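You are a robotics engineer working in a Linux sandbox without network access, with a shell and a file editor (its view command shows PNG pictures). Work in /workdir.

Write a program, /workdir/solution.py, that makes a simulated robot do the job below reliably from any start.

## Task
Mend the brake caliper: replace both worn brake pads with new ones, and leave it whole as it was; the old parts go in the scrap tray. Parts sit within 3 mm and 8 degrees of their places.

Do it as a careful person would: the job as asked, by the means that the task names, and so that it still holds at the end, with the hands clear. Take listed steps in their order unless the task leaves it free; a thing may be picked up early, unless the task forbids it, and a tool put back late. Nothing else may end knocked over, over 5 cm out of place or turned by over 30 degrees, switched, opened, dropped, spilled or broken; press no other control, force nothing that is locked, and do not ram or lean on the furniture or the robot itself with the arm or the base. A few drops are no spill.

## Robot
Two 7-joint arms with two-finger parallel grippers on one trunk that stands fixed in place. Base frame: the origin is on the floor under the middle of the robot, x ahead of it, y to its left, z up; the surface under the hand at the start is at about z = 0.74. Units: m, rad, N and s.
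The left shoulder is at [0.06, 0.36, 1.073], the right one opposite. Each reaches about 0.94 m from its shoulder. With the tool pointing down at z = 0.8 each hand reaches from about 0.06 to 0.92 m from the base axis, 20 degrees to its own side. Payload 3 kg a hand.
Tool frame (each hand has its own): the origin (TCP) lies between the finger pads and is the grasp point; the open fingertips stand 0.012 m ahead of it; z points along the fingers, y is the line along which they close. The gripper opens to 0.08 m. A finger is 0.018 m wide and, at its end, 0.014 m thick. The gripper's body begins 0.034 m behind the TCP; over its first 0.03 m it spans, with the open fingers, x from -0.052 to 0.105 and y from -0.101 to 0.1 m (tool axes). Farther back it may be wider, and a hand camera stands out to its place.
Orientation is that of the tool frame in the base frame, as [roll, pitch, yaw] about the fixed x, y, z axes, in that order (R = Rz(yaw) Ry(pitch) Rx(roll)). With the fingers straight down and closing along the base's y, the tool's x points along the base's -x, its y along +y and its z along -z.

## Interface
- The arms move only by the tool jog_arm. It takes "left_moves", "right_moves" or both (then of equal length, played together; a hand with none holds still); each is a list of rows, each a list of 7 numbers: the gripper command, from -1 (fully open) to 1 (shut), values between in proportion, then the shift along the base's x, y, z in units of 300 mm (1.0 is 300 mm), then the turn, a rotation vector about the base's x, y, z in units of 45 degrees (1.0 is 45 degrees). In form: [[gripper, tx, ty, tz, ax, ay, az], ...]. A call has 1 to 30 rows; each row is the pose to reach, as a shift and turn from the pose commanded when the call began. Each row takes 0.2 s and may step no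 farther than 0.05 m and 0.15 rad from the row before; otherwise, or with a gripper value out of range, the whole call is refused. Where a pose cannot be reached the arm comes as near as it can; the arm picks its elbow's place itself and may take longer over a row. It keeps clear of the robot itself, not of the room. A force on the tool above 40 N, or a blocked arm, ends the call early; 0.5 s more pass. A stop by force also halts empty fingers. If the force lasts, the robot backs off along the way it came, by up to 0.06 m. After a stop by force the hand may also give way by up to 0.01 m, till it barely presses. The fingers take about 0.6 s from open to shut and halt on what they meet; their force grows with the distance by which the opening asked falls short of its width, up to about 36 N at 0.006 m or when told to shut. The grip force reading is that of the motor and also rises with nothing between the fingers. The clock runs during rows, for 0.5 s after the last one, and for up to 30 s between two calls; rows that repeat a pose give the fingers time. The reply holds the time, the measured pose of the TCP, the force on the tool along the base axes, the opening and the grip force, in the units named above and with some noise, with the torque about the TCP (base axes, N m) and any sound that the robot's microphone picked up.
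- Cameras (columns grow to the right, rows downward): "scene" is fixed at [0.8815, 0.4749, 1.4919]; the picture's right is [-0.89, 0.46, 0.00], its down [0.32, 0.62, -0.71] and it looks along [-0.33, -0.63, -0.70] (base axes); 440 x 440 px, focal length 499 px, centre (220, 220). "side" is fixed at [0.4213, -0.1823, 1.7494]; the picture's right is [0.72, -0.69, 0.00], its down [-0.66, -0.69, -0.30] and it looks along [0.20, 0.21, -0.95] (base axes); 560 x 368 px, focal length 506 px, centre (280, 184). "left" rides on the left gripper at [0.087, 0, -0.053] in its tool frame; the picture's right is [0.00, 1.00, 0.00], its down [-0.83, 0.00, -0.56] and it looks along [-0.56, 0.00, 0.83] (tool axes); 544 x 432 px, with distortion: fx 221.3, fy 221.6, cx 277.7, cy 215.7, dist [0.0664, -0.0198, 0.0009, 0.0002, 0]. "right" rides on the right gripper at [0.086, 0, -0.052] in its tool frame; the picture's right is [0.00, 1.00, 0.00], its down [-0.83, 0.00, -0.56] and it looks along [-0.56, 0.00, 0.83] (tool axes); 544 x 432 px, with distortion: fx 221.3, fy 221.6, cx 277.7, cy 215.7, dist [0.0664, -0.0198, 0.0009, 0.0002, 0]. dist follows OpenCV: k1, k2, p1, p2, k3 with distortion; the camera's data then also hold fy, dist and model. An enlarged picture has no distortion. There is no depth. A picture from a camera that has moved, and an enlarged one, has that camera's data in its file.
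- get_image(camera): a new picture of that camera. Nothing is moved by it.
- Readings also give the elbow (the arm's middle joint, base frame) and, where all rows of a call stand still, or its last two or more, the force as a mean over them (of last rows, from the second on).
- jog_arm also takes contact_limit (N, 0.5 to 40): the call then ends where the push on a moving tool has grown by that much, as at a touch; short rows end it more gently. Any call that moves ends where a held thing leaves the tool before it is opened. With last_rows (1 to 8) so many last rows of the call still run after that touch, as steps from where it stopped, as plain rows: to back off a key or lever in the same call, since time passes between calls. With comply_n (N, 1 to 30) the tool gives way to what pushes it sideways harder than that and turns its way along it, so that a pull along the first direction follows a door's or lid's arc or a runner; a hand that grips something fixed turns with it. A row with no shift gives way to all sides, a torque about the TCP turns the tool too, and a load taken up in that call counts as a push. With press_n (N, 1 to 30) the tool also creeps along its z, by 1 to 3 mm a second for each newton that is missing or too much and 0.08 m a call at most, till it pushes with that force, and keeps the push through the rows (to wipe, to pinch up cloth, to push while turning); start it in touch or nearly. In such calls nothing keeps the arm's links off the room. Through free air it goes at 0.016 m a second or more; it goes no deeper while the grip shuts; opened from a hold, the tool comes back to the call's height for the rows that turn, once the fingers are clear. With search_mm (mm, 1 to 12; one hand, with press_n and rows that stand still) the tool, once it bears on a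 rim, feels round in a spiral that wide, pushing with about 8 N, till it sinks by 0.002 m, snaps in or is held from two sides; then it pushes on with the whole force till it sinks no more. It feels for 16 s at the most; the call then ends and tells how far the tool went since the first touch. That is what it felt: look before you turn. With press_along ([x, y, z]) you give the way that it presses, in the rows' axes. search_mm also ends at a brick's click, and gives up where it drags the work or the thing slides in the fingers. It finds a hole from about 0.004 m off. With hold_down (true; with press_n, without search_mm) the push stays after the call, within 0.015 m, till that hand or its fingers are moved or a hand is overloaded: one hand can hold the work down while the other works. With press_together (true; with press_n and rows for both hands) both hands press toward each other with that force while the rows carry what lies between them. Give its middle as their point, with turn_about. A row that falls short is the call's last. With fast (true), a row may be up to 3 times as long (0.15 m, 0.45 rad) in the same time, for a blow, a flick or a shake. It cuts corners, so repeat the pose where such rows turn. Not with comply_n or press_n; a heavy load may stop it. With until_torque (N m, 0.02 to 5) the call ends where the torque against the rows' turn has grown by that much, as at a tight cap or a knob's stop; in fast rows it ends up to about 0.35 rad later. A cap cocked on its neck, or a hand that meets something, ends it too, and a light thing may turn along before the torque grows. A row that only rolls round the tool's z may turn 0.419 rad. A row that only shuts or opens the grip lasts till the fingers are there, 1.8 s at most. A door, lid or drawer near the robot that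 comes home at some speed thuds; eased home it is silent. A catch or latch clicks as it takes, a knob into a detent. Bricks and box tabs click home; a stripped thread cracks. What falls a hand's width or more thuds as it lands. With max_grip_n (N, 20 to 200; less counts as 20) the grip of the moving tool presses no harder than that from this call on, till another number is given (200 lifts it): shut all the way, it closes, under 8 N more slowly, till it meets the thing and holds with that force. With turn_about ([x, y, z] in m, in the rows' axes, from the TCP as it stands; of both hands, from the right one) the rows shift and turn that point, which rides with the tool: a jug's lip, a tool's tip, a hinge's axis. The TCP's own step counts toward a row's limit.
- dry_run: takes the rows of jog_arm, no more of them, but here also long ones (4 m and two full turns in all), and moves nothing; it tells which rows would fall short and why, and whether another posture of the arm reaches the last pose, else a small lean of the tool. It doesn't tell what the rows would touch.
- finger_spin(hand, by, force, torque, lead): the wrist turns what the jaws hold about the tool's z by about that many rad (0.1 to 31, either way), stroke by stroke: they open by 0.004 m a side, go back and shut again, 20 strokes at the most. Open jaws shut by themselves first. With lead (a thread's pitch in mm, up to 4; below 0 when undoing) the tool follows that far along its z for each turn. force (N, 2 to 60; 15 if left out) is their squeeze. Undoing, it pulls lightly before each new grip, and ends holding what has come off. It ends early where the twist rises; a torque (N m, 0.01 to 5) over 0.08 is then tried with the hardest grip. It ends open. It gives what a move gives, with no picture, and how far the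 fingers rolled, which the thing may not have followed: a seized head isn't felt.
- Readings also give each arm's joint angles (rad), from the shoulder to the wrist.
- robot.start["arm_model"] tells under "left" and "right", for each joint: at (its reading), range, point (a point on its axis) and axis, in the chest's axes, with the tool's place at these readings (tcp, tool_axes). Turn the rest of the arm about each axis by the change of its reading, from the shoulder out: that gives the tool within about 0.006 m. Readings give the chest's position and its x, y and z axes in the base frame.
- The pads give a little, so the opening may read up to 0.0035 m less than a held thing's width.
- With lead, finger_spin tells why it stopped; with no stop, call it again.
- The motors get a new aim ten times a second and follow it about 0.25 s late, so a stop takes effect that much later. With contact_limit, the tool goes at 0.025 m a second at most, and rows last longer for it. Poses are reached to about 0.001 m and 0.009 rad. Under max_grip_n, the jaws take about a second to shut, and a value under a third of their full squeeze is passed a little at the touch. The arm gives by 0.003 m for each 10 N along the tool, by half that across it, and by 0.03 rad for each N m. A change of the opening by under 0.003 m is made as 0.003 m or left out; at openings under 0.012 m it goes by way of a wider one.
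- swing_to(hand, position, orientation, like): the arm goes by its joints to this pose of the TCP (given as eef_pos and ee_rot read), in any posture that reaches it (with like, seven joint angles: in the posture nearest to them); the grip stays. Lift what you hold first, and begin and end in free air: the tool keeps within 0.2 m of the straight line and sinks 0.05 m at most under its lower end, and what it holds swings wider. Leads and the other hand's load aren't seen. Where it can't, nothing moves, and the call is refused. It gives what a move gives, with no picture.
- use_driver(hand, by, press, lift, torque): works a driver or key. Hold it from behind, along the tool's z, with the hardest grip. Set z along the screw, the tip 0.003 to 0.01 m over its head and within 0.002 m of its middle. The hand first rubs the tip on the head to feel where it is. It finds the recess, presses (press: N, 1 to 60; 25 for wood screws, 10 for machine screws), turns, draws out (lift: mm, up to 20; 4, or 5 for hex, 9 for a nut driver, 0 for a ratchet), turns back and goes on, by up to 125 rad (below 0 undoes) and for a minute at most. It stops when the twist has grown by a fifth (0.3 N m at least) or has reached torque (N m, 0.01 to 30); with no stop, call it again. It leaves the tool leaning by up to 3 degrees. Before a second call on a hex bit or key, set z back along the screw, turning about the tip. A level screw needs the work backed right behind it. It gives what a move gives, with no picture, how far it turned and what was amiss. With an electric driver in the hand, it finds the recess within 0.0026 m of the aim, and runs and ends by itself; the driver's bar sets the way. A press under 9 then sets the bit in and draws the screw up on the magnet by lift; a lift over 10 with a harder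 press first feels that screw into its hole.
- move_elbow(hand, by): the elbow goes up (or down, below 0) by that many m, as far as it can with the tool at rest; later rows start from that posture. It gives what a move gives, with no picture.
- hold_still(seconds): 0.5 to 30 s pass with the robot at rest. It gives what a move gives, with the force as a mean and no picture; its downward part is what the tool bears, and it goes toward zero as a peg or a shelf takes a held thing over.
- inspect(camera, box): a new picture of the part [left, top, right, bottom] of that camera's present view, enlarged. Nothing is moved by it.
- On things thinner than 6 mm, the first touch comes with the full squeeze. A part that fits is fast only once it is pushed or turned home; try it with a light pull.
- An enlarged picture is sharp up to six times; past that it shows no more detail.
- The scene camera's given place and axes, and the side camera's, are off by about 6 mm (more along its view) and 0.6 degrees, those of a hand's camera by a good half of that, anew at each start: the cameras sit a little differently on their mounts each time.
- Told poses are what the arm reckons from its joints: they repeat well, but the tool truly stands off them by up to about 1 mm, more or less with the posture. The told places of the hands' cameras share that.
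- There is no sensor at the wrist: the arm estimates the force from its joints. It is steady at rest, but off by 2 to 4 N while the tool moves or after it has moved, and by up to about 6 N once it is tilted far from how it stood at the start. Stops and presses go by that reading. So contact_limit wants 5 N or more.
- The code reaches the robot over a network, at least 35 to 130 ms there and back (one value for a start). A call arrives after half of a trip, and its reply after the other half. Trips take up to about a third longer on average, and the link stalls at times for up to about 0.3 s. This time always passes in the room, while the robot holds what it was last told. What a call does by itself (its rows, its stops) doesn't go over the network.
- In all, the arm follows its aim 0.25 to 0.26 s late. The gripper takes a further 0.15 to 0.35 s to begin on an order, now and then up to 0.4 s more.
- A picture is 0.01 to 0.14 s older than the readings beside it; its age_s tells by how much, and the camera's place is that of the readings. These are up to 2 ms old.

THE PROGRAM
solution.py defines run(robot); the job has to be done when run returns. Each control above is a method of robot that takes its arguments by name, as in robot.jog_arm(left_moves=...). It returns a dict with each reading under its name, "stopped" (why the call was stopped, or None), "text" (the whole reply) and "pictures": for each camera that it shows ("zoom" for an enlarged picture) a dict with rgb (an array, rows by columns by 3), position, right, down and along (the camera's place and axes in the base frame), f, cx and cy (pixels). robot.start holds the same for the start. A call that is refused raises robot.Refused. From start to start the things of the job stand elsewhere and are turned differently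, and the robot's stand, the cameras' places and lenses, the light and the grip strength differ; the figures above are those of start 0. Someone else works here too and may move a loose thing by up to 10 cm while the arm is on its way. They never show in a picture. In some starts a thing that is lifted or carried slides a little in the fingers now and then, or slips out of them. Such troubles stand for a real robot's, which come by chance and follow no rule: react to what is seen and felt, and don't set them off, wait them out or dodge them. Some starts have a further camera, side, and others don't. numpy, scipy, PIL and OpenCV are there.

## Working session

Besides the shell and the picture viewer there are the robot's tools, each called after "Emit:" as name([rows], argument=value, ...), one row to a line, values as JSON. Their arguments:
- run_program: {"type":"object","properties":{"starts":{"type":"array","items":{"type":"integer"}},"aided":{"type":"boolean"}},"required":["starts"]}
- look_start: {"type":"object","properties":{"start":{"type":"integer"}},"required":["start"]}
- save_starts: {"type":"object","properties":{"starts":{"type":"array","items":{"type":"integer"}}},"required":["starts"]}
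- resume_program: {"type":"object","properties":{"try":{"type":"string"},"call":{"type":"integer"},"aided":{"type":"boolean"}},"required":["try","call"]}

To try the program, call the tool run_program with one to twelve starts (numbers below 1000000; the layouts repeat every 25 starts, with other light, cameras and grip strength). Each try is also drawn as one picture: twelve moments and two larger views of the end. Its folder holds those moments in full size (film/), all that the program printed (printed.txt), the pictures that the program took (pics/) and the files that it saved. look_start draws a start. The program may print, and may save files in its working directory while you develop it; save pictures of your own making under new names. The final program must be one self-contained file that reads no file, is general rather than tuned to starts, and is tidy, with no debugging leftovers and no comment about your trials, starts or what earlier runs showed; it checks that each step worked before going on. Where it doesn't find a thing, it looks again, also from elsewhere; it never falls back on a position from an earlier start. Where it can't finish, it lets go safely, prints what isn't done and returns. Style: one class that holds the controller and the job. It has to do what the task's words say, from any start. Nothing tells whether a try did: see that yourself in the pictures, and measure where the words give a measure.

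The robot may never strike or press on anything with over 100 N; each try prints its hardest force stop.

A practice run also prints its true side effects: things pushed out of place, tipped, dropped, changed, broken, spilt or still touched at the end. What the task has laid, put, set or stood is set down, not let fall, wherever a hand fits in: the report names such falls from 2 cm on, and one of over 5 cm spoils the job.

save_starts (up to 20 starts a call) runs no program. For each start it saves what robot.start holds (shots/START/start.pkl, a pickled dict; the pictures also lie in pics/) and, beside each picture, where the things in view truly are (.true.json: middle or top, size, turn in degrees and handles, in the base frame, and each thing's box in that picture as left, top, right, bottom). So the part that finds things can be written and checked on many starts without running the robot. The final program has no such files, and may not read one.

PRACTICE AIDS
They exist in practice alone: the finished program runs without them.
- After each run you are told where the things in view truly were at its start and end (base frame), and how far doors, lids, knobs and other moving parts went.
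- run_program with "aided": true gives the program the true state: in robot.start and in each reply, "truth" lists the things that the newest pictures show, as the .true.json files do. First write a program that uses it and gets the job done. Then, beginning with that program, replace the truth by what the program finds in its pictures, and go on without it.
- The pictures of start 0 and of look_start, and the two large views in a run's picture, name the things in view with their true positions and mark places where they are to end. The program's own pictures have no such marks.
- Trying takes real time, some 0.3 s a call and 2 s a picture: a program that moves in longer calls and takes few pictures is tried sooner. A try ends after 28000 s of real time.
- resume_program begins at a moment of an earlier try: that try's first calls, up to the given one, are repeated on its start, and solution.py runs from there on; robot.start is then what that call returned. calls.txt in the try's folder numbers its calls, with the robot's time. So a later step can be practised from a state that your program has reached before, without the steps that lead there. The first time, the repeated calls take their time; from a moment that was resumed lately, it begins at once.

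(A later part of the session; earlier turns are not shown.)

Emit:
run_program(starts=[250,251,253,255,256,257,258,259,260,261], aided=true)

```text
start 250: the program ran to its end; ended at 491 s after 243 calls; force stops 0; side effects: none; picture: runs/044_start250/film.png
truly, at the start (base frame, m): new brake pad middle [0.629, 0.209, 0.776], turned -90.0 degrees; new brake pad middle [0.629, 0.141, 0.776], turned -90.0 degrees; dust cover middle [0.655, -0.06, 0.828], turned -90.0 degrees; scrap tray top [0.645, -0.325, 0.744], turned -90.0 degrees; scrap tray middle [0.645, -0.325, 0.754], turned -90.0 degrees; leaflet middle [0.916, -0.025, 0.873], turned -83.0 degrees; black plug middle [0.527, -0.635, 0.746], turned -180.0 degrees; yellow plug middle [0.597, -0.645, 0.746], turned -180.0 degrees
truly, at the end (base frame, m): new brake pad middle [0.629, 0.209, 0.776], turned -90.0 degrees; new brake pad middle [0.629, 0.141, 0.776], turned -90.0 degrees; pad spring middle [0.469, -0.34, 0.746], turned -90.0 degrees; pad pin middle [0.469, -0.248, 0.745], turned -90.0 degrees; dust cover middle [0.47, -0.43, 0.758], turned -90.0 degrees; worn brake pad middle [0.631, -0.323, 0.746], turned -89.0 degrees; worn brake pad middle [0.642, -0.289, 0.749], turned 90.0 degrees; scrap tray top [0.645, -0.325, 0.744], turned -90.0 degrees; scrap tray middle [0.645, -0.325, 0.754], turned -90.0 degrees; black plug middle [0.527, -0.635, 0.746], turned -180.0 degrees; blue plug middle [0.459, -0.65, 0.746], turned -180.0 degrees; yellow plug middle [0.597, -0.645, 0.746], turned -180.0 degrees
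ok 2 spring [79-137] at -126 -12 -19 > -136 -50 -64 y0 t0 rr
ok 3 worn [137-171] at -59 -263 2 > -23 -262 -63 y0 t90 r
ok 4 worn [171-241] at -13 0 58 > -90 -7 -68 y198 t90 rP

start 251: the program ran to its end; ended at 3078 s after 406 calls; force stops 0; side effects: none; picture: runs/044_start251/film.png
truly, at the start (base frame, m): new brake pad middle [0.729, 0.259, 0.776], turned -90.0 degrees; new brake pad middle [0.729, 0.191, 0.776], turned -90.0 degrees; dust cover middle [0.755, -0.01, 0.828], turned -90.0 degrees; scrap tray top [0.745, -0.275, 0.744], turned -90.0 degrees; scrap tray middle [0.745, -0.275, 0.754], turned -90.0 degrees
truly, at the end (base frame, m): new brake pad middle [0.729, 0.259, 0.776], turned -90.0 degrees; new brake pad middle [0.729, 0.191, 0.776], turned -90.0 degrees; pad spring middle [0.57, -0.29, 0.746], turned -90.0 degrees; pad pin middle [0.57, -0.202, 0.745], turned -90.0 degrees; dust cover middle [0.571, -0.38, 0.758], turned -90.0 degrees; worn brake pad middle [0.741, -0.309, 0.746], turned -90.0 degrees; worn brake pad middle [0.703, -0.274, 0.772], turned 90.0 degrees; scrap tray top [0.745, -0.275, 0.744], turned -90.0 degrees; blue plug middle [0.559, -0.6, 0.746], turned -180.0 degrees; black plug middle [0.627, -0.585, 0.746], turned -180.0 degrees; scrap tray middle [0.745, -0.275, 0.754], turned -90.0 degrees
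ok 2 spring [73-132] at -43 0 38 > -179 -12 -63 y11 t0 rr
ok 3 worn [132-201] at -105 -265 1 > -77 -267 -41 y0 t10 rr
FAIL 4 worn [201-406] at -64 -264 0 > -52 -264 -37 y180 t0 r |  is nowhere to be seen

start 253: the program ran to its end; ended at 420 s after 232 calls; force stops 0; side effects: none; picture: runs/044_start253/film.png
truly, at the start (base frame, m): new brake pad middle [0.579, 0.209, 0.776], turned -90.0 degrees; new brake pad middle [0.579, 0.141, 0.776], turned -90.0 degrees; dust cover middle [0.605, -0.06, 0.828], turned -90.0 degrees; scrap tray top [0.595, -0.325, 0.744], turned -90.0 degrees; scrap tray middle [0.595, -0.325, 0.754], turned -90.0 degrees
truly, at the end (base frame, m): new brake pad middle [0.579, 0.209, 0.776], turned -90.0 degrees; new brake pad middle [0.579, 0.141, 0.776], turned -90.0 degrees; pad spring middle [0.422, -0.34, 0.746], turned -90.0 degrees; pad pin middle [0.42, -0.252, 0.745], turned -90.0 degrees; dust cover middle [0.422, -0.431, 0.758], turned -90.0 degrees; worn brake pad middle [0.615, -0.33, 0.746], turned -91.0 degrees; worn brake pad middle [0.597, -0.289, 0.748], turned 90.0 degrees; scrap tray top [0.595, -0.325, 0.744], turned -90.0 degrees; scrap tray middle [0.595, -0.325, 0.754], turned -90.0 degrees; black plug middle [0.477, -0.635, 0.746], turned -180.0 degrees; blue plug middle [0.409, -0.65, 0.746], turned -180.0 degrees; yellow plug middle [0.547, -0.645, 0.746], turned -180.0 degrees
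ok 2 spring [79-134] at -42 0 38 > -137 20 -63 y-21 t0 rr
ok 3 worn [134-168] at -44 -267 2 > 8 -270 -63 y-1 t90 r
ok 4 worn [168-230] at -28 0 58 > -99 0 -67 y180 t90 rP

start 255: the program ran to its end; ended at 1120 s after 462 calls; force stops 0; side effects: none; picture: runs/044_start255/film.png
truly, at the start (base frame, m): new brake pad middle [0.679, 0.259, 0.776], turned -90.0 degrees; new brake pad middle [0.679, 0.191, 0.776], turned -90.0 degrees; dust cover middle [0.705, -0.01, 0.828], turned -90.0 degrees; scrap tray top [0.695, -0.275, 0.744], turned -90.0 degrees; scrap tray middle [0.695, -0.275, 0.754], turned -90.0 degrees
truly, at the end (base frame, m): new brake pad middle [0.679, 0.259, 0.776], turned -90.0 degrees; new brake pad middle [0.679, 0.191, 0.776], turned -90.0 degrees; pad spring middle [0.523, -0.29, 0.746], turned -90.0 degrees; pad pin middle [0.521, -0.199, 0.745], turned -90.0 degrees; dust cover middle [0.513, -0.38, 0.758], turned -90.0 degrees; worn brake pad middle [0.685, -0.31, 0.746], turned -90.0 degrees; worn brake pad middle [0.682, -0.24, 0.746], turned -90.0 degrees; scrap tray top [0.69, -0.275, 0.744], turned -90.0 degrees; scrap tray middle [0.69, -0.275, 0.754], turned -90.0 degrees; blue plug middle [0.509, -0.6, 0.746], turned -180.0 degrees; black plug middle [0.577, -0.585, 0.746], turned -180.0 degrees; yellow plug middle [0.647, -0.595, 0.746], turned -180.0 degrees
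ok 0 cover [22-171]  rrrr | stopped in row 4 (right ha; something lies under ;  is not upright yet
ok 2 spring [202-291] at -22 0 38 > -87 2 -63 y-49 t90 rPr
ok 3 worn [291-356] at -124 0 13 > -124 1 -41 y0 t0 rr
ok 4 worn [356-460] at -87 -265 1 > -72 -264 -37 y180 t0 rr | stopped in row 2 (right ha

start 256: the program ran to its end; ended at 592 s after 277 calls; force stops 0; side effects: none; picture: runs/044_start256/film.png
truly, at the start (base frame, m): new brake pad middle [0.579, 0.259, 0.776], turned -90.0 degrees; new brake pad middle [0.579, 0.191, 0.776], turned -90.0 degrees; dust cover middle [0.605, -0.01, 0.828], turned -90.0 degrees; scrap tray top [0.595, -0.275, 0.744], turned -90.0 degrees; scrap tray middle [0.595, -0.275, 0.754], turned -90.0 degrees; leaflet middle [0.841, -0.075, 0.873], turned -84.0 degrees
truly, at the end (base frame, m): new brake pad middle [0.579, 0.259, 0.776], turned -90.0 degrees; new brake pad middle [0.579, 0.191, 0.776], turned -90.0 degrees; pad spring middle [0.421, -0.29, 0.746], turned -90.0 degrees; pad pin middle [0.421, -0.201, 0.745], turned -90.0 degrees; dust cover middle [0.421, -0.38, 0.758], turned -90.0 degrees; worn brake pad middle [0.59, -0.31, 0.746], turned -90.0 degrees; worn brake pad middle [0.596, -0.239, 0.746], turned 90.0 degrees; scrap tray top [0.595, -0.275, 0.744], turned -90.0 degrees; scrap tray middle [0.595, -0.275, 0.754], turned -90.0 degrees; black plug middle [0.477, -0.585, 0.746], turned -180.0 degrees; blue plug middle [0.409, -0.6, 0.746], turned -180.0 degrees; yellow plug middle [0.547, -0.595, 0.746], turned -180.0 degrees
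ok 2 spring [74-157] at -42 0 38 > -92 0 -63 y0 t0 rrr | stopped in row 5 (right ha
ok 3 worn [157-222] at -61 -271 2 > -54 -270 -37 y0 t0 rr
ok 4 worn [222-275] at -17 0 58 > -95 -4 -67 y174 t90 rP

start 257: the program ran to its end; ended at 3010 s after 392 calls; force stops 0; side effects: none; picture: runs/044_start257/film.png
truly, at the start (base frame, m): new brake pad middle [0.629, 0.359, 0.776], turned -90.0 degrees; new brake pad middle [0.629, 0.291, 0.776], turned -90.0 degrees; dust cover middle [0.655, 0.09, 0.828], turned -90.0 degrees; scrap tray top [0.645, -0.175, 0.744], turned -90.0 degrees; scrap tray middle [0.645, -0.175, 0.754], turned -90.0 degrees
truly, at the end (base frame, m): new brake pad middle [0.629, 0.359, 0.776], turned -90.0 degrees; new brake pad middle [0.629, 0.291, 0.776], turned -90.0 degrees; pad spring middle [0.47, 0.37, 0.746], turned -90.0 degrees; pad pin middle [0.47, 0.278, 0.745], turned -90.0 degrees; dust cover middle [0.47, 0.46, 0.758], turned -90.0 degrees; worn brake pad middle [0.637, -0.21, 0.746], turned -90.0 degrees; worn brake pad middle [0.65, 0.094, 0.825], turned 88.0 degrees; scrap tray top [0.645, -0.175, 0.744], turned -90.0 degrees; scrap tray middle [0.645, -0.175, 0.754], turned -90.0 degrees; black plug middle [0.527, -0.485, 0.746], turned -180.0 degrees; blue plug middle [0.459, -0.5, 0.746], turned -180.0 degrees; yellow plug middle [0.597, -0.495, 0.746], turned -180.0 degrees
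ok 2 spring [79-134] at -51 0 37 > -145 0 -64 y4 t0 rr
ok 3 worn [134-213] at -22 0 57 > -64 0 -42 y0 t0 rr
FAIL 4 worn [213-392] at 3 0 58 > -4 3 14 y178 t51 r |  is nowhere to be seen

start 258: the program ran to its end; ended at 3423 s after 428 calls; force stops 0; side effects: none; picture: runs/044_start258/film.png
truly, at the start (base frame, m): new brake pad middle [0.729, 0.309, 0.776], turned -90.0 degrees; new brake pad middle [0.729, 0.241, 0.776], turned -90.0 degrees; dust cover middle [0.755, 0.04, 0.828], turned -90.0 degrees; scrap tray top [0.745, -0.225, 0.744], turned -90.0 degrees; scrap tray middle [0.745, -0.225, 0.754], turned -90.0 degrees
truly, at the end (base frame, m): new brake pad middle [0.729, 0.309, 0.776], turned -90.0 degrees; new brake pad middle [0.729, 0.241, 0.776], turned -90.0 degrees; pad spring middle [0.57, 0.321, 0.746], turned -90.0 degrees; pad pin middle [0.571, 0.232, 0.745], turned -90.0 degrees; dust cover middle [0.571, 0.41, 0.758], turned -90.0 degrees; worn brake pad middle [0.649, -0.03, 0.762], turned -176.0 degrees; worn brake pad middle [0.74, -0.191, 0.746], turned -90.0 degrees; scrap tray top [0.745, -0.225, 0.744], turned -90.0 degrees; scrap tray middle [0.745, -0.225, 0.754], turned -90.0 degrees; leaflet middle [0.996, 0.003, 0.873], turned -94.0 degrees
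ok 2 spring [73-147] at -41 0 38 > -71 0 -64 y-1 t0 rr
FAIL 3 worn [147-351] at -79 0 57 > -105 -69 -47 y-86 t90 r |  is nowhere to be seen
ok 4 worn [351-428] at -125 -5 0 > -126 -29 -42 y180 t0 rr

start 259: the program ran to its end; ended at 735 s after 266 calls; force stops 0; side effects: none; picture: runs/044_start259/film.png
truly, at the start (base frame, m): new brake pad middle [0.679, 0.259, 0.776], turned -90.0 degrees; new brake pad middle [0.679, 0.191, 0.776], turned -90.0 degrees; dust cover middle [0.705, -0.01, 0.828], turned -90.0 degrees; scrap tray top [0.695, -0.275, 0.744], turned -90.0 degrees; scrap tray middle [0.695, -0.275, 0.754], turned -90.0 degrees
truly, at the end (base frame, m): new brake pad middle [0.679, 0.259, 0.776], turned -90.0 degrees; new brake pad middle [0.679, 0.191, 0.776], turned -90.0 degrees; pad spring middle [0.52, -0.29, 0.746], turned -90.0 degrees; pad pin middle [0.519, -0.198, 0.745], turned -90.0 degrees; dust cover middle [0.52, -0.381, 0.758], turned -90.0 degrees; worn brake pad middle [0.689, -0.309, 0.746], turned -90.0 degrees; worn brake pad middle [0.691, -0.24, 0.746], turned 90.0 degrees; scrap tray top [0.695, -0.275, 0.744], turned -90.0 degrees; scrap tray middle [0.695, -0.275, 0.754], turned -90.0 degrees; blue plug middle [0.509, -0.6, 0.746], turned -180.0 degrees; black plug middle [0.577, -0.585, 0.746], turned -180.0 degrees; yellow plug middle [0.647, -0.595, 0.746], turned -180.0 degrees
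ok 2 spring [74-124] at -51 0 37 > -90 0 -64 y0 t0 rr
ok 3 worn [124-195] at -95 -266 0 > -84 -267 -42 y0 t0 rr
ok 4 worn [195-264] at -23 -1 58 > -92 0 -68 y162 t90 rP

start 260: the program ran to its end; ended at 500 s after 281 calls; force stops 0; side effects: none; picture: runs/044_start260/film.png
truly, at the start (base frame, m): new brake pad middle [0.579, 0.309, 0.776], turned -90.0 degrees; new brake pad middle [0.579, 0.241, 0.776], turned -90.0 degrees; dust cover middle [0.605, 0.04, 0.828], turned -90.0 degrees; scrap tray top [0.595, -0.225, 0.744], turned -90.0 degrees; scrap tray middle [0.595, -0.225, 0.754], turned -90.0 degrees; leaflet middle [0.839, -0.014, 0.873], turned -95.0 degrees
truly, at the end (base frame, m): new brake pad middle [0.579, 0.309, 0.776], turned -90.0 degrees; new brake pad middle [0.579, 0.241, 0.776], turned -90.0 degrees; dust cover middle [0.42, 0.41, 0.758], turned -90.0 degrees; worn brake pad middle [0.589, -0.26, 0.746], turned -90.0 degrees; worn brake pad middle [0.587, -0.19, 0.746], turned -90.0 degrees; scrap tray top [0.595, -0.225, 0.744], turned -90.0 degrees; scrap tray middle [0.595, -0.225, 0.754], turned -90.0 degrees; leaflet middle [0.839, -0.014, 0.873], turned -95.0 degrees
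ok 2 spring [73-134] at -14 0 38 > -184 0 -64 y1 t0 rr
ok 3 worn [134-212] at -65 0 58 > -80 0 -42 y0 t0 rr
ok 4 worn [212-281] at -124 -41 0 > -124 -89 -42 y180 t0 rr

start 261: the program ran to its end; ended at 2227 s after 403 calls; force stops 0; side effects: none; picture: runs/044_start261/film.png
truly, at the start (base frame, m): new brake pad middle [0.579, 0.359, 0.776], turned -90.0 degrees; new brake pad middle [0.579, 0.291, 0.776], turned -90.0 degrees; dust cover middle [0.605, 0.09, 0.828], turned -90.0 degrees; scrap tray top [0.595, -0.175, 0.744], turned -90.0 degrees; scrap tray middle [0.595, -0.175, 0.754], turned -90.0 degrees; leaflet middle [0.852, 0.12, 0.873], turned -80.0 degrees
truly, at the end (base frame, m): new brake pad middle [0.579, 0.359, 0.776], turned -90.0 degrees; new brake pad middle [0.579, 0.291, 0.776], turned -90.0 degrees; pad spring middle [0.53, 0.09, 0.746], turned -90.0 degrees; pad pin middle [0.418, 0.282, 0.745], turned -90.0 degrees; dust cover middle [0.42, 0.46, 0.758], turned -90.0 degrees; worn brake pad middle [0.588, -0.21, 0.746], turned -90.0 degrees; worn brake pad middle [0.589, -0.14, 0.746], turned -90.0 degrees; scrap tray top [0.595, -0.175, 0.744], turned -90.0 degrees; scrap tray middle [0.595, -0.175, 0.754], turned -90.0 degrees; leaflet middle [0.852, 0.12, 0.873], turned -80.0 degrees
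FAIL 2 spring [73-247] at -29 0 37 > -73 0 -64 y0 t0 r |  is nowhere to be seen
ok 3 worn [247-333] at -67 0 57 > -77 0 -29 y0 t0 rr
ok 4 worn [333-403] at -18 0 56 > -28 -3 28 y181 t0 rr
```

```bash
cd /workdir; ls -ld --time-style=full-iso runs/044_*/log.txt | awk '{print $7,$9}'; for a in "251 230 275" "257 240 285" "258 175 220" "261 100 140"; do set -- $a; echo == $1; awk -v a=$2 -v b=$3 '/^[0-9]+ /{n=$1} n>=a&&n<=b' runs/044_start$1/log.txt | sed -E 's/  +/ /g' | awk '/LOOK/{print $1,$3} /fit v/ && $5>0.42 {print} / T /' | cut -c1-120 | head -34; done
```

```text
12:30:08.045865224 runs/044_start250/log.txt
15:13:16.765070110 runs/044_start251/log.txt
12:26:24.099485930 runs/044_start253/log.txt
13:12:39.063587353 runs/044_start255/log.txt
12:36:04.947507159 runs/044_start256/log.txt
15:10:31.417980946 runs/044_start257/log.txt
15:21:19.699869536 runs/044_start258/log.txt
12:53:28.367545296 runs/044_start259/log.txt
12:28:49.027491227 runs/044_start260/log.txt
13:57:17.695685254 runs/044_start261/log.txt
== 251
230 find/scan/recognise/look
 fit v32 recognise WORN_PAD 0.44 [ 590.9 -385.6 781.9 -0.1 22.9 87.4] d [-12.9 6.3 4.8 -0.1 22.9 -2.6]
 fit v32 recognise WORN_PAD 0.47 [ 590.9 -382.3 781.1 0.6 -12.7 -91.3] d [ 7.5 -6.1 3.4 0.6 -12.7 -1.3]
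 fit v32 recognise WORN_PAD 0.58 [ 591. -387.7 779. 0.6 -26. -93.3] d [13.6 -6. 6.2 0.6 19. -2.9]
 fit v32 recognise WORN_PAD 0.57 [ 590.9 -387.9 778.4 -0.3 25.5 87.2] d [-13.7 6.1 5.5 -0.3 -19.5 -2.6]
 fit v32 recognise WORN_PAD 0.44 [ 590.5 -377.9 765.9 -1. 50.7 -90.9] d [-10.7 -6.4 -3.7 -0.6 5.7 -0.2]
231 find/scan/recognise/look
232 find/scan/recognise/look
239 find/examine/locate/look
 fit v35 best_within WORN_PAD 0.46 [ 570.7 -403.4 786.1 43.3 13.3 -89. ] d [17.6 -3.1 2.4 6.3 25.3 3.7]
244 find/scan/look
245 find/scan/recognise/look
246 find/scan/recognise/look
247 find/scan/recognise/look
248 find/scan/recognise/look
249 find/scan/recognise/look
252 find/scan/look
253 find/scan/recognise/look
254 find/scan/recognise/look
255 find/scan/recognise/look
256 find/scan/recognise/look
257 find/scan/recognise/look
260 find/scan/look
261 find/scan/recognise/look
 fit v46 recognise WORN_PAD 0.45 [ 660.4 -229.9 772. -0.4 39.5 -179.7] d [-2.1 8. 0.8 -0.3 -5.5 0.5]
262 find/scan/recognise/look
263 find/scan/recognise/look
264 find/scan/recognise/look
265 find/scan/recognise/look
268 find/scan/look
269 find/scan/recognise/look
270 find/scan/recognise/look
271 find/scan/recognise/look
272 find/scan/recognise/look
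== 257
240 find/scan/recognise/look
241 find/scan/recognise/look
242 find/scan/recognise/look
 fit v29 recognise WORN_PAD 0.44 [720.3 203.7 774.3 0.8 32.9 158.2] d [ 3.8 -5.6 2.3 0.7 -12.1 7.6]
243 find/scan/recognise/look
 fit v30 recognise WORN_PAD 0.45 [614.8 233.3 769.4 -0.5 -34. 89.9] d [ 1.1 2.3 -2.5 -0.4 11. -0.4]
 fit v30 recognise WORN_PAD 0.45 [616.4 232.8 770.1 -0.6 34. -90.1] d [ -0.6 -0.9 -1.9 -0.5 -11. 0.3]
244 find/scan/recognise/look
 fit v31 recognise WORN_PAD 0.45 [643. -65.7 769.4 -0.3 -37.3 -89.8] d [-4.3 4.4 -2.2 -0.2 7.7 0. ]
247 find/scan/look
248 find/scan/recognise/look
249 find/scan/recognise/look
 fit v33 recognise WORN_PAD 0.44 [700.7 157.5 778.3 0.1 -46.6 19.9] d [ 8.9 -11.3 8.1 0.1 -1.6 -10. ]
250 find/scan/recognise/look
251 find/scan/recognise/look
252 find/scan/recognise/look
255 find/scan/look
256 find/scan/recognise/look
257 find/scan/recognise/look
258 find/scan/recognise/look
259 find/scan/recognise/look
260 find/scan/recognise/look
 fit v41 recognise WORN_PAD 0.45 [709.4 209.8 768. -1.5 -39.8 -14.4] d [-8.1 0.1 -3.2 -1.2 5.2 14.5]
 fit v41 recognise WORN_PAD 0.50 [710.7 209.9 770. -0.9 47.6 176.2] d [ 4.1 -6.1 -0.1 -0.6 2.6 -3.2]
263 find/scan/look
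264 find/scan/recognise/look
 fit v42 recognise WORN_PAD 0.68 [ 635.2 121.9 774.3 -0.5 48.6 -156.5] d [-6.1 1.8 4.4 -0.3 3.6 -6.2]
265 find/scan/recognise/look
 fit v43 recognise WORN_PAD 0.46 [607.3 114.7 836.7 1.1 -52.4 0.4] d [-1.3 9.4 -2.6 0.7 -7.4 1.2]
 fit v43 recognise WORN_PAD 0.43 [605.6 112.8 838.2 -0.3 54.8 175. ] d [ 2.8 -6.4 -0.7 -0.2 9.8 -4.8]
266 find/scan/recognise/look
267 find/scan/recognise/look
268 find/scan/recognise/look
271 find/scan/look
== 258
187 find/scan/look
 T worn brake pad (0.649, -0.03, 0.762) -176.0 90
188 find/scan/recognise/look
189 find/scan/recognise/look
190 find/scan/recognise/look
191 find/scan/recognise/look
192 find/scan/recognise/look
195 find/scan/look
196 find/scan/recognise/look
 fit v37 recognise WORN_PAD 0.51 [661.7 61.2 772.3 0.3 -47.2 -0.2] d [-0.5 5.2 2.5 0.2 -2.2 -0. ]
 fit v37 recognise WORN_PAD 0.47 [664.4 51.8 771.5 -0.2 48.2 180. ] d [-2.4 4.3 1.8 -0.1 3.2 0.1]
197 find/scan/recognise/look
198 find/scan/recognise/look
 fit v39 recognise WORN_PAD 0.48 [751.4 -32. 733.8 0.3 -70.3 179.9] d [ 9.2 -12.1 -11.7 0.1 19.7 0.2]
199 find/scan/recognise/look
 fit v40 recognise WORN_PAD 0.50 [775.5 83.9 741.5 -3.3 -89.3 62.3] d [ 0.2 0.2 -0.1 -0. 0.7 -0.9]
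 fit v40 recognise WORN_PAD 0.57 [779.3 87.8 739.2 8.9 -87.4 81.4] d [ 5.8 2.6 -2.9 0.4 2.6 0.3]
 fit v40 recognise WORN_PAD 0.53 [792.1 88.9 741.7 -3.9 -89.8 152. ] d [ 0.5 -1.2 0.1 -0. 0.2 -1.9]
 fit v40 recognise WORN_PAD 0.48 [787.8 107.5 741.3 178.4 -89.2 61.7] d [-2.7 -1.5 0. 0. -0.8 0.2]
 fit v40 recognise WORN_PAD 0.46 [778. 106.3 737.3 178.3 -85.7 91.6] d [-0.4 -3.8 -3.3 0.1 -4.3 -0.1]
 fit v40 recognise WORN_PAD 0.46 [777.6 106.5 742. 178.2 87.8 -91.6] d [ 0.2 1. -1.1 0.1 2.2 0.2]
 fit v40 recognise WORN_PAD 0.51 [769.2 103.5 744.7 179.1 83.4 -0.4] d [-2.4 -9.3 2.5 0.1 6.6 0.5]
 fit v40 recognise WORN_PAD 0.50 [ 772.6 84. 743.8 4.2 89.6 -116.9] d [-0. 0.1 0.1 0. -0.4 -1.1]
 fit v40 recognise WORN_PAD 0.57 [777.4 87.8 742.8 1.9 88.3 -87.8] d [-5.5 -1.3 -1.2 0.1 -1.7 0.3]
200 find/scan/recognise/look
203 find/scan/look
204 find/scan/recognise/look
205 find/scan/recognise/look
 fit v43 recognise WORN_PAD 0.60 [659.1 -13.2 774.8 -0.8 -46.2 1.3] d [ 6.3 -4.1 4.8 -0.5 -1.2 0.8]
 fit v43 recognise WORN_PAD 0.59 [ 660.2 -17.4 774.6 0.7 48.1 -179.5] d [-7.7 8.4 4.9 0.4 3.1 0. ]
206 find/scan/recognise/look
207 find/scan/recognise/look
 fit v45 recognise WORN_PAD 0.54 [ 751. 111.6 733.9 -104.8 -89.6 104.8] d [ 0.5 -16.6 -7.6 -0.4 -0.1 0. ]
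 fit v45 recognise WORN_PAD 0.67 [762.5 104.6 740.1 -0. -66.9 90.1] d [-12.6 -0. -6. -0. 23.1 0.1]
== 261
100 find/scan/recognise/look
101 find/scan/recognise/look
104 find/scan/look
105 find/scan/recognise/look
 fit v16 recognise SPRING 0.52 [649.1 149.6 733.7 -0.1 1.6 13.2] d [-9.3 -4.6 -6.1 -0.1 1.6 -1.8]
 fit v16 recognise SPRING 0.61 [643.8 149.1 740.3 3.8 86.9 -4.5] d [-4.4 -9.8 -5.7 0.2 -3.1 6.7]
 fit v16 recognise SPRING 0.60 [ 642.3 149. 739.6 -176.3 88.4 -164.5] d [-9.7 -3.8 -6.9 -0.1 1.5 -3.3]
 fit v16 recognise SPRING 0.56 [652.6 148.6 737.6 -7.4 -87.4 5.9] d [ -8.5 -10.3 -8.4 -0.3 2.6 13.5]
 fit v16 recognise SPRING 0.52 [ 647.7 168.3 744.5 -179.5 2. 89.8] d [-13.6 -6. -8.3 -0.5 -2. -15.2]
 fit v16 recognise SPRING 0.48 [ 651.7 147.9 748.5 -179.8 0.5 168.4] d [-2.8 -9.7 -4.3 -0.2 -0.5 3.4]
 fit v16 recognise SPRING 0.49 [648. 168.3 744.4 179.4 -2.1 -90.5] d [ 8.8 11.8 -8.4 0.6 2.1 14.5]
106 find/scan/recognise/look
107 find/scan/recognise/look
108 find/scan/recognise/look
109 find/scan/recognise/look
112 find/scan/look
113 find/scan/recognise/look
 fit v21 recognise SPRING 0.44 [ 621.3 28.2 757. -179.6 78.1 -156.7] d [ 9. -6.3 9.3 -0.1 11.9 7.9]
 fit v21 recognise SPRING 0.48 [ 620.2 21.9 753.1 -176.7 83.4 -129.8] d [ -0. -11.1 6. -0.4 6.5 1.9]
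 fit v21 recognise SPRING 0.45 [ 623.8 37. 757.9 -179.7 -1.9 106.5] d [-0.8 7.4 5.1 -0.3 1.9 1.5]
114 find/scan/recognise/look
 fit v22 recognise SPRING 0.47 [ 639.5 29.7 745.3 177.7 79.3 -167.8] d [-0.5 12.9 -2.2 0.4 10.6 -0.5]
115 find/scan/recognise/look
116 find/scan/recognise/look
117 find/scan/recognise/look
120 find/scan/look
121 find/scan/recognise/look
122 find/scan/recognise/look
123 find/scan/recognise/look
124 find/scan/recognise/look
125 find/scan/recognise/look
128 find/scan/look
129 find/scan/recognise/look
130 find/scan/recognise/look
```

```bash
cd /workdir && wc -l job.py && grep -n "def \|^class \|SEARCHES\|ATTEMPTS" job.py
```

```text
1282 job.py
19:def poses(rows):
28:def pose(x=0, y=0, z=0, rx=0, ry=0, rz=0):
32:def apply(frame, points):
36:def heading(frame):
41:def roll(frame):
46:def difference(target, start):
52:def displaced(start, shift, turn):
59:def raised(frame, height):
63:def at_level(frame, level):
67:def camera_pose(picture):
75:def prism(outline, axis, low, high):
79:def box(xs, ys, zs):
83:def polygon(radius, sides, centre=(0, 0), phase=0):
88:def mirrored(half):
92:def rounded(half_x, half_y, radius, steps=3):
98:def slab(half_x, half_y, radius, bottom, top, edge):
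105:def shape(sharp=(), smooth=(), bulk=(), lines=()):
133:def pad_shape(face, *bulk):
142:def touches(body, placed, points, margin):
147:def finger_edges(width):
154:def gripper_bulk(width):
191:def project(view, points):
196:def hidden(body, placed, points, eye, margin):
207:def visible_edges(view, body, placed, others):
222:def edge_pixels(view, points, directions, seen):
229:def edge_map(view, blur):
241:def edge_scores(view, body, others, typical, trials, blur):
257:def nearest_edges(view, points, directions, seen, radius):
278:def refine(sights, place, start, sigma):
289:        def misfit(values):
304:def fit(looks, guess, pivot, spread):
315:    def placed(rows):
318:    def rate(rows, typical, blur):
342:def make_view(picture, arm, width):
351:def sampled(view, image, points):
358:def tints(view, bench):
365:def likeness(tint, colours):
370:def patches(view, colours, grid, areas):
383:def right_side_up(view, placed):
389:def gripper_in(view):
393:def calibrate(finger_views, caliper_views, guess, bodies):
403:    def blockers(view, body, where):
412:    def place(x):
440:ATTEMPTS, SEARCHES = 20, 3      # how often a step is begun, and a lost part sought, at the most
446:def thing(name, body, middle, radius, colours, areas, rests, turns, seen=0.38, **more):
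457:def loose_part(*description, seat, grip, depth, width, opening, lift=35, strays=(np.eye(4),), **more):
467:def pad(name, body, lining, colours, rests, side, **more):
476:def middle_of(item, where=None):
480:def wrapped(angle, centre):
484:class CaliperRepair:
487:    def __init__(self, robot):
517:    def make_arm(self, name, side):
527:    def tool(self, arm):
531:    def width(self, arm):
535:    def rows(arm, targets):
544:    def detour(self, arm, target):
550:    def reaches(self, arm, *targets):
554:    def move(self, arm, target, step=40, hold=0, **options):
572:    def shift(self, arm, vector, **options):
575:    def approach(self, arm, target, way):
586:    def open_to(self, arm, opening):
591:    def hang(arm, tool):
596:    def safe_level(self, arm, by_caliper=True):
601:    def route(self, arm, target):
618:    def mind_elbow(self, arm):
625:    def glide(self, arm, target, **options):
635:    def travel(self, arm, target, wary=False):
644:    def with_room(self, arm, part, pivot, offset, floor, opening):
667:    def stand_by(self, arm):
678:    def flipped(self, arm):
681:    def use(self, arm):
691:    def look(self, arm, point=None, radius=0):
703:    def place_of(self, arm, item, caliper=None):
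713:    def things_around(self, arm, item, caliper=None):
719:    def measure(self, arm, view, item, guess, spread, pivot=None, body=None):
733:    def likely(self, arm, view, part, body, placed):
743:    def recognise(self, arm, item, spot, overview):
748:        def sighted(level):
762:    def scan(self, arm, item):
784:    def find(self, arm, item, examine):
800:    def survey(self):
812:    def prepare(self, arm):
840:    def choose_parking(self, arm):
849:    def measure_grip(self, arm, view=None):
862:    def locate(self, arm, part, spread):
867:        def best_within(limits):
879:    def examine(self, arm, part):
888:    def examine_tray(self, arm, tray):
897:    def confirm(self, arm, part, expected, spread, body=None):
904:    def in_tray(self, part):
911:    def slant(part):
915:    def grips(self, arm, part):
941:    def plan_grip(self, arm, part):
950:    def grasp(self, arm, part):
975:    def withdraw(self, arm):
985:    def let_go(self, arm, opening, back=48):
991:    def lower(self, arm, target, start=8):
1000:    def laying(self, arm, part, spot):
1008:    def resting_pose(self, part):
1024:    def set_aside(self, arm, part):
1039:    def tray_spot(self, arm, part):
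1043:    def tow(self, arm, part):
1056:    def swing(self, arm, spot, hinge, tilts, depth):
1070:    def straighten(self, arm, part, wanted):
1082:    def scrap(self, arm, part):
1097:    def line_up(self, arm, part, way, distance):
1105:    def slide_in(self, arm, part, way, entry, standoff, nudges, limit, slack):
1121:    def press_home(self, arm, way, home, overshoot, limit):
1128:    def leave_seated(self, arm, part):
1136:    def fit_pad(self, arm, part):
1146:    def fit_spring(self, arm, part):
1150:        def holding(x, z, tilt):
1163:    def fit_pin(self, arm, part):
1179:    def fit_cover(self, arm, part):
1188:    def recover(self, arm, part):
1204:    def attempt(self, arm, part, deliver):
1226:    def carry(self, arm, part, deliver):
1229:        for _ in range(ATTEMPTS):
1240:            if max(part.searches, self.tray.searches) >= SEARCHES:
1244:    def abandon(self, arm):
1254:    def repair(self, to_do):
1266:    def work(self):
1281:def run(robot):
```

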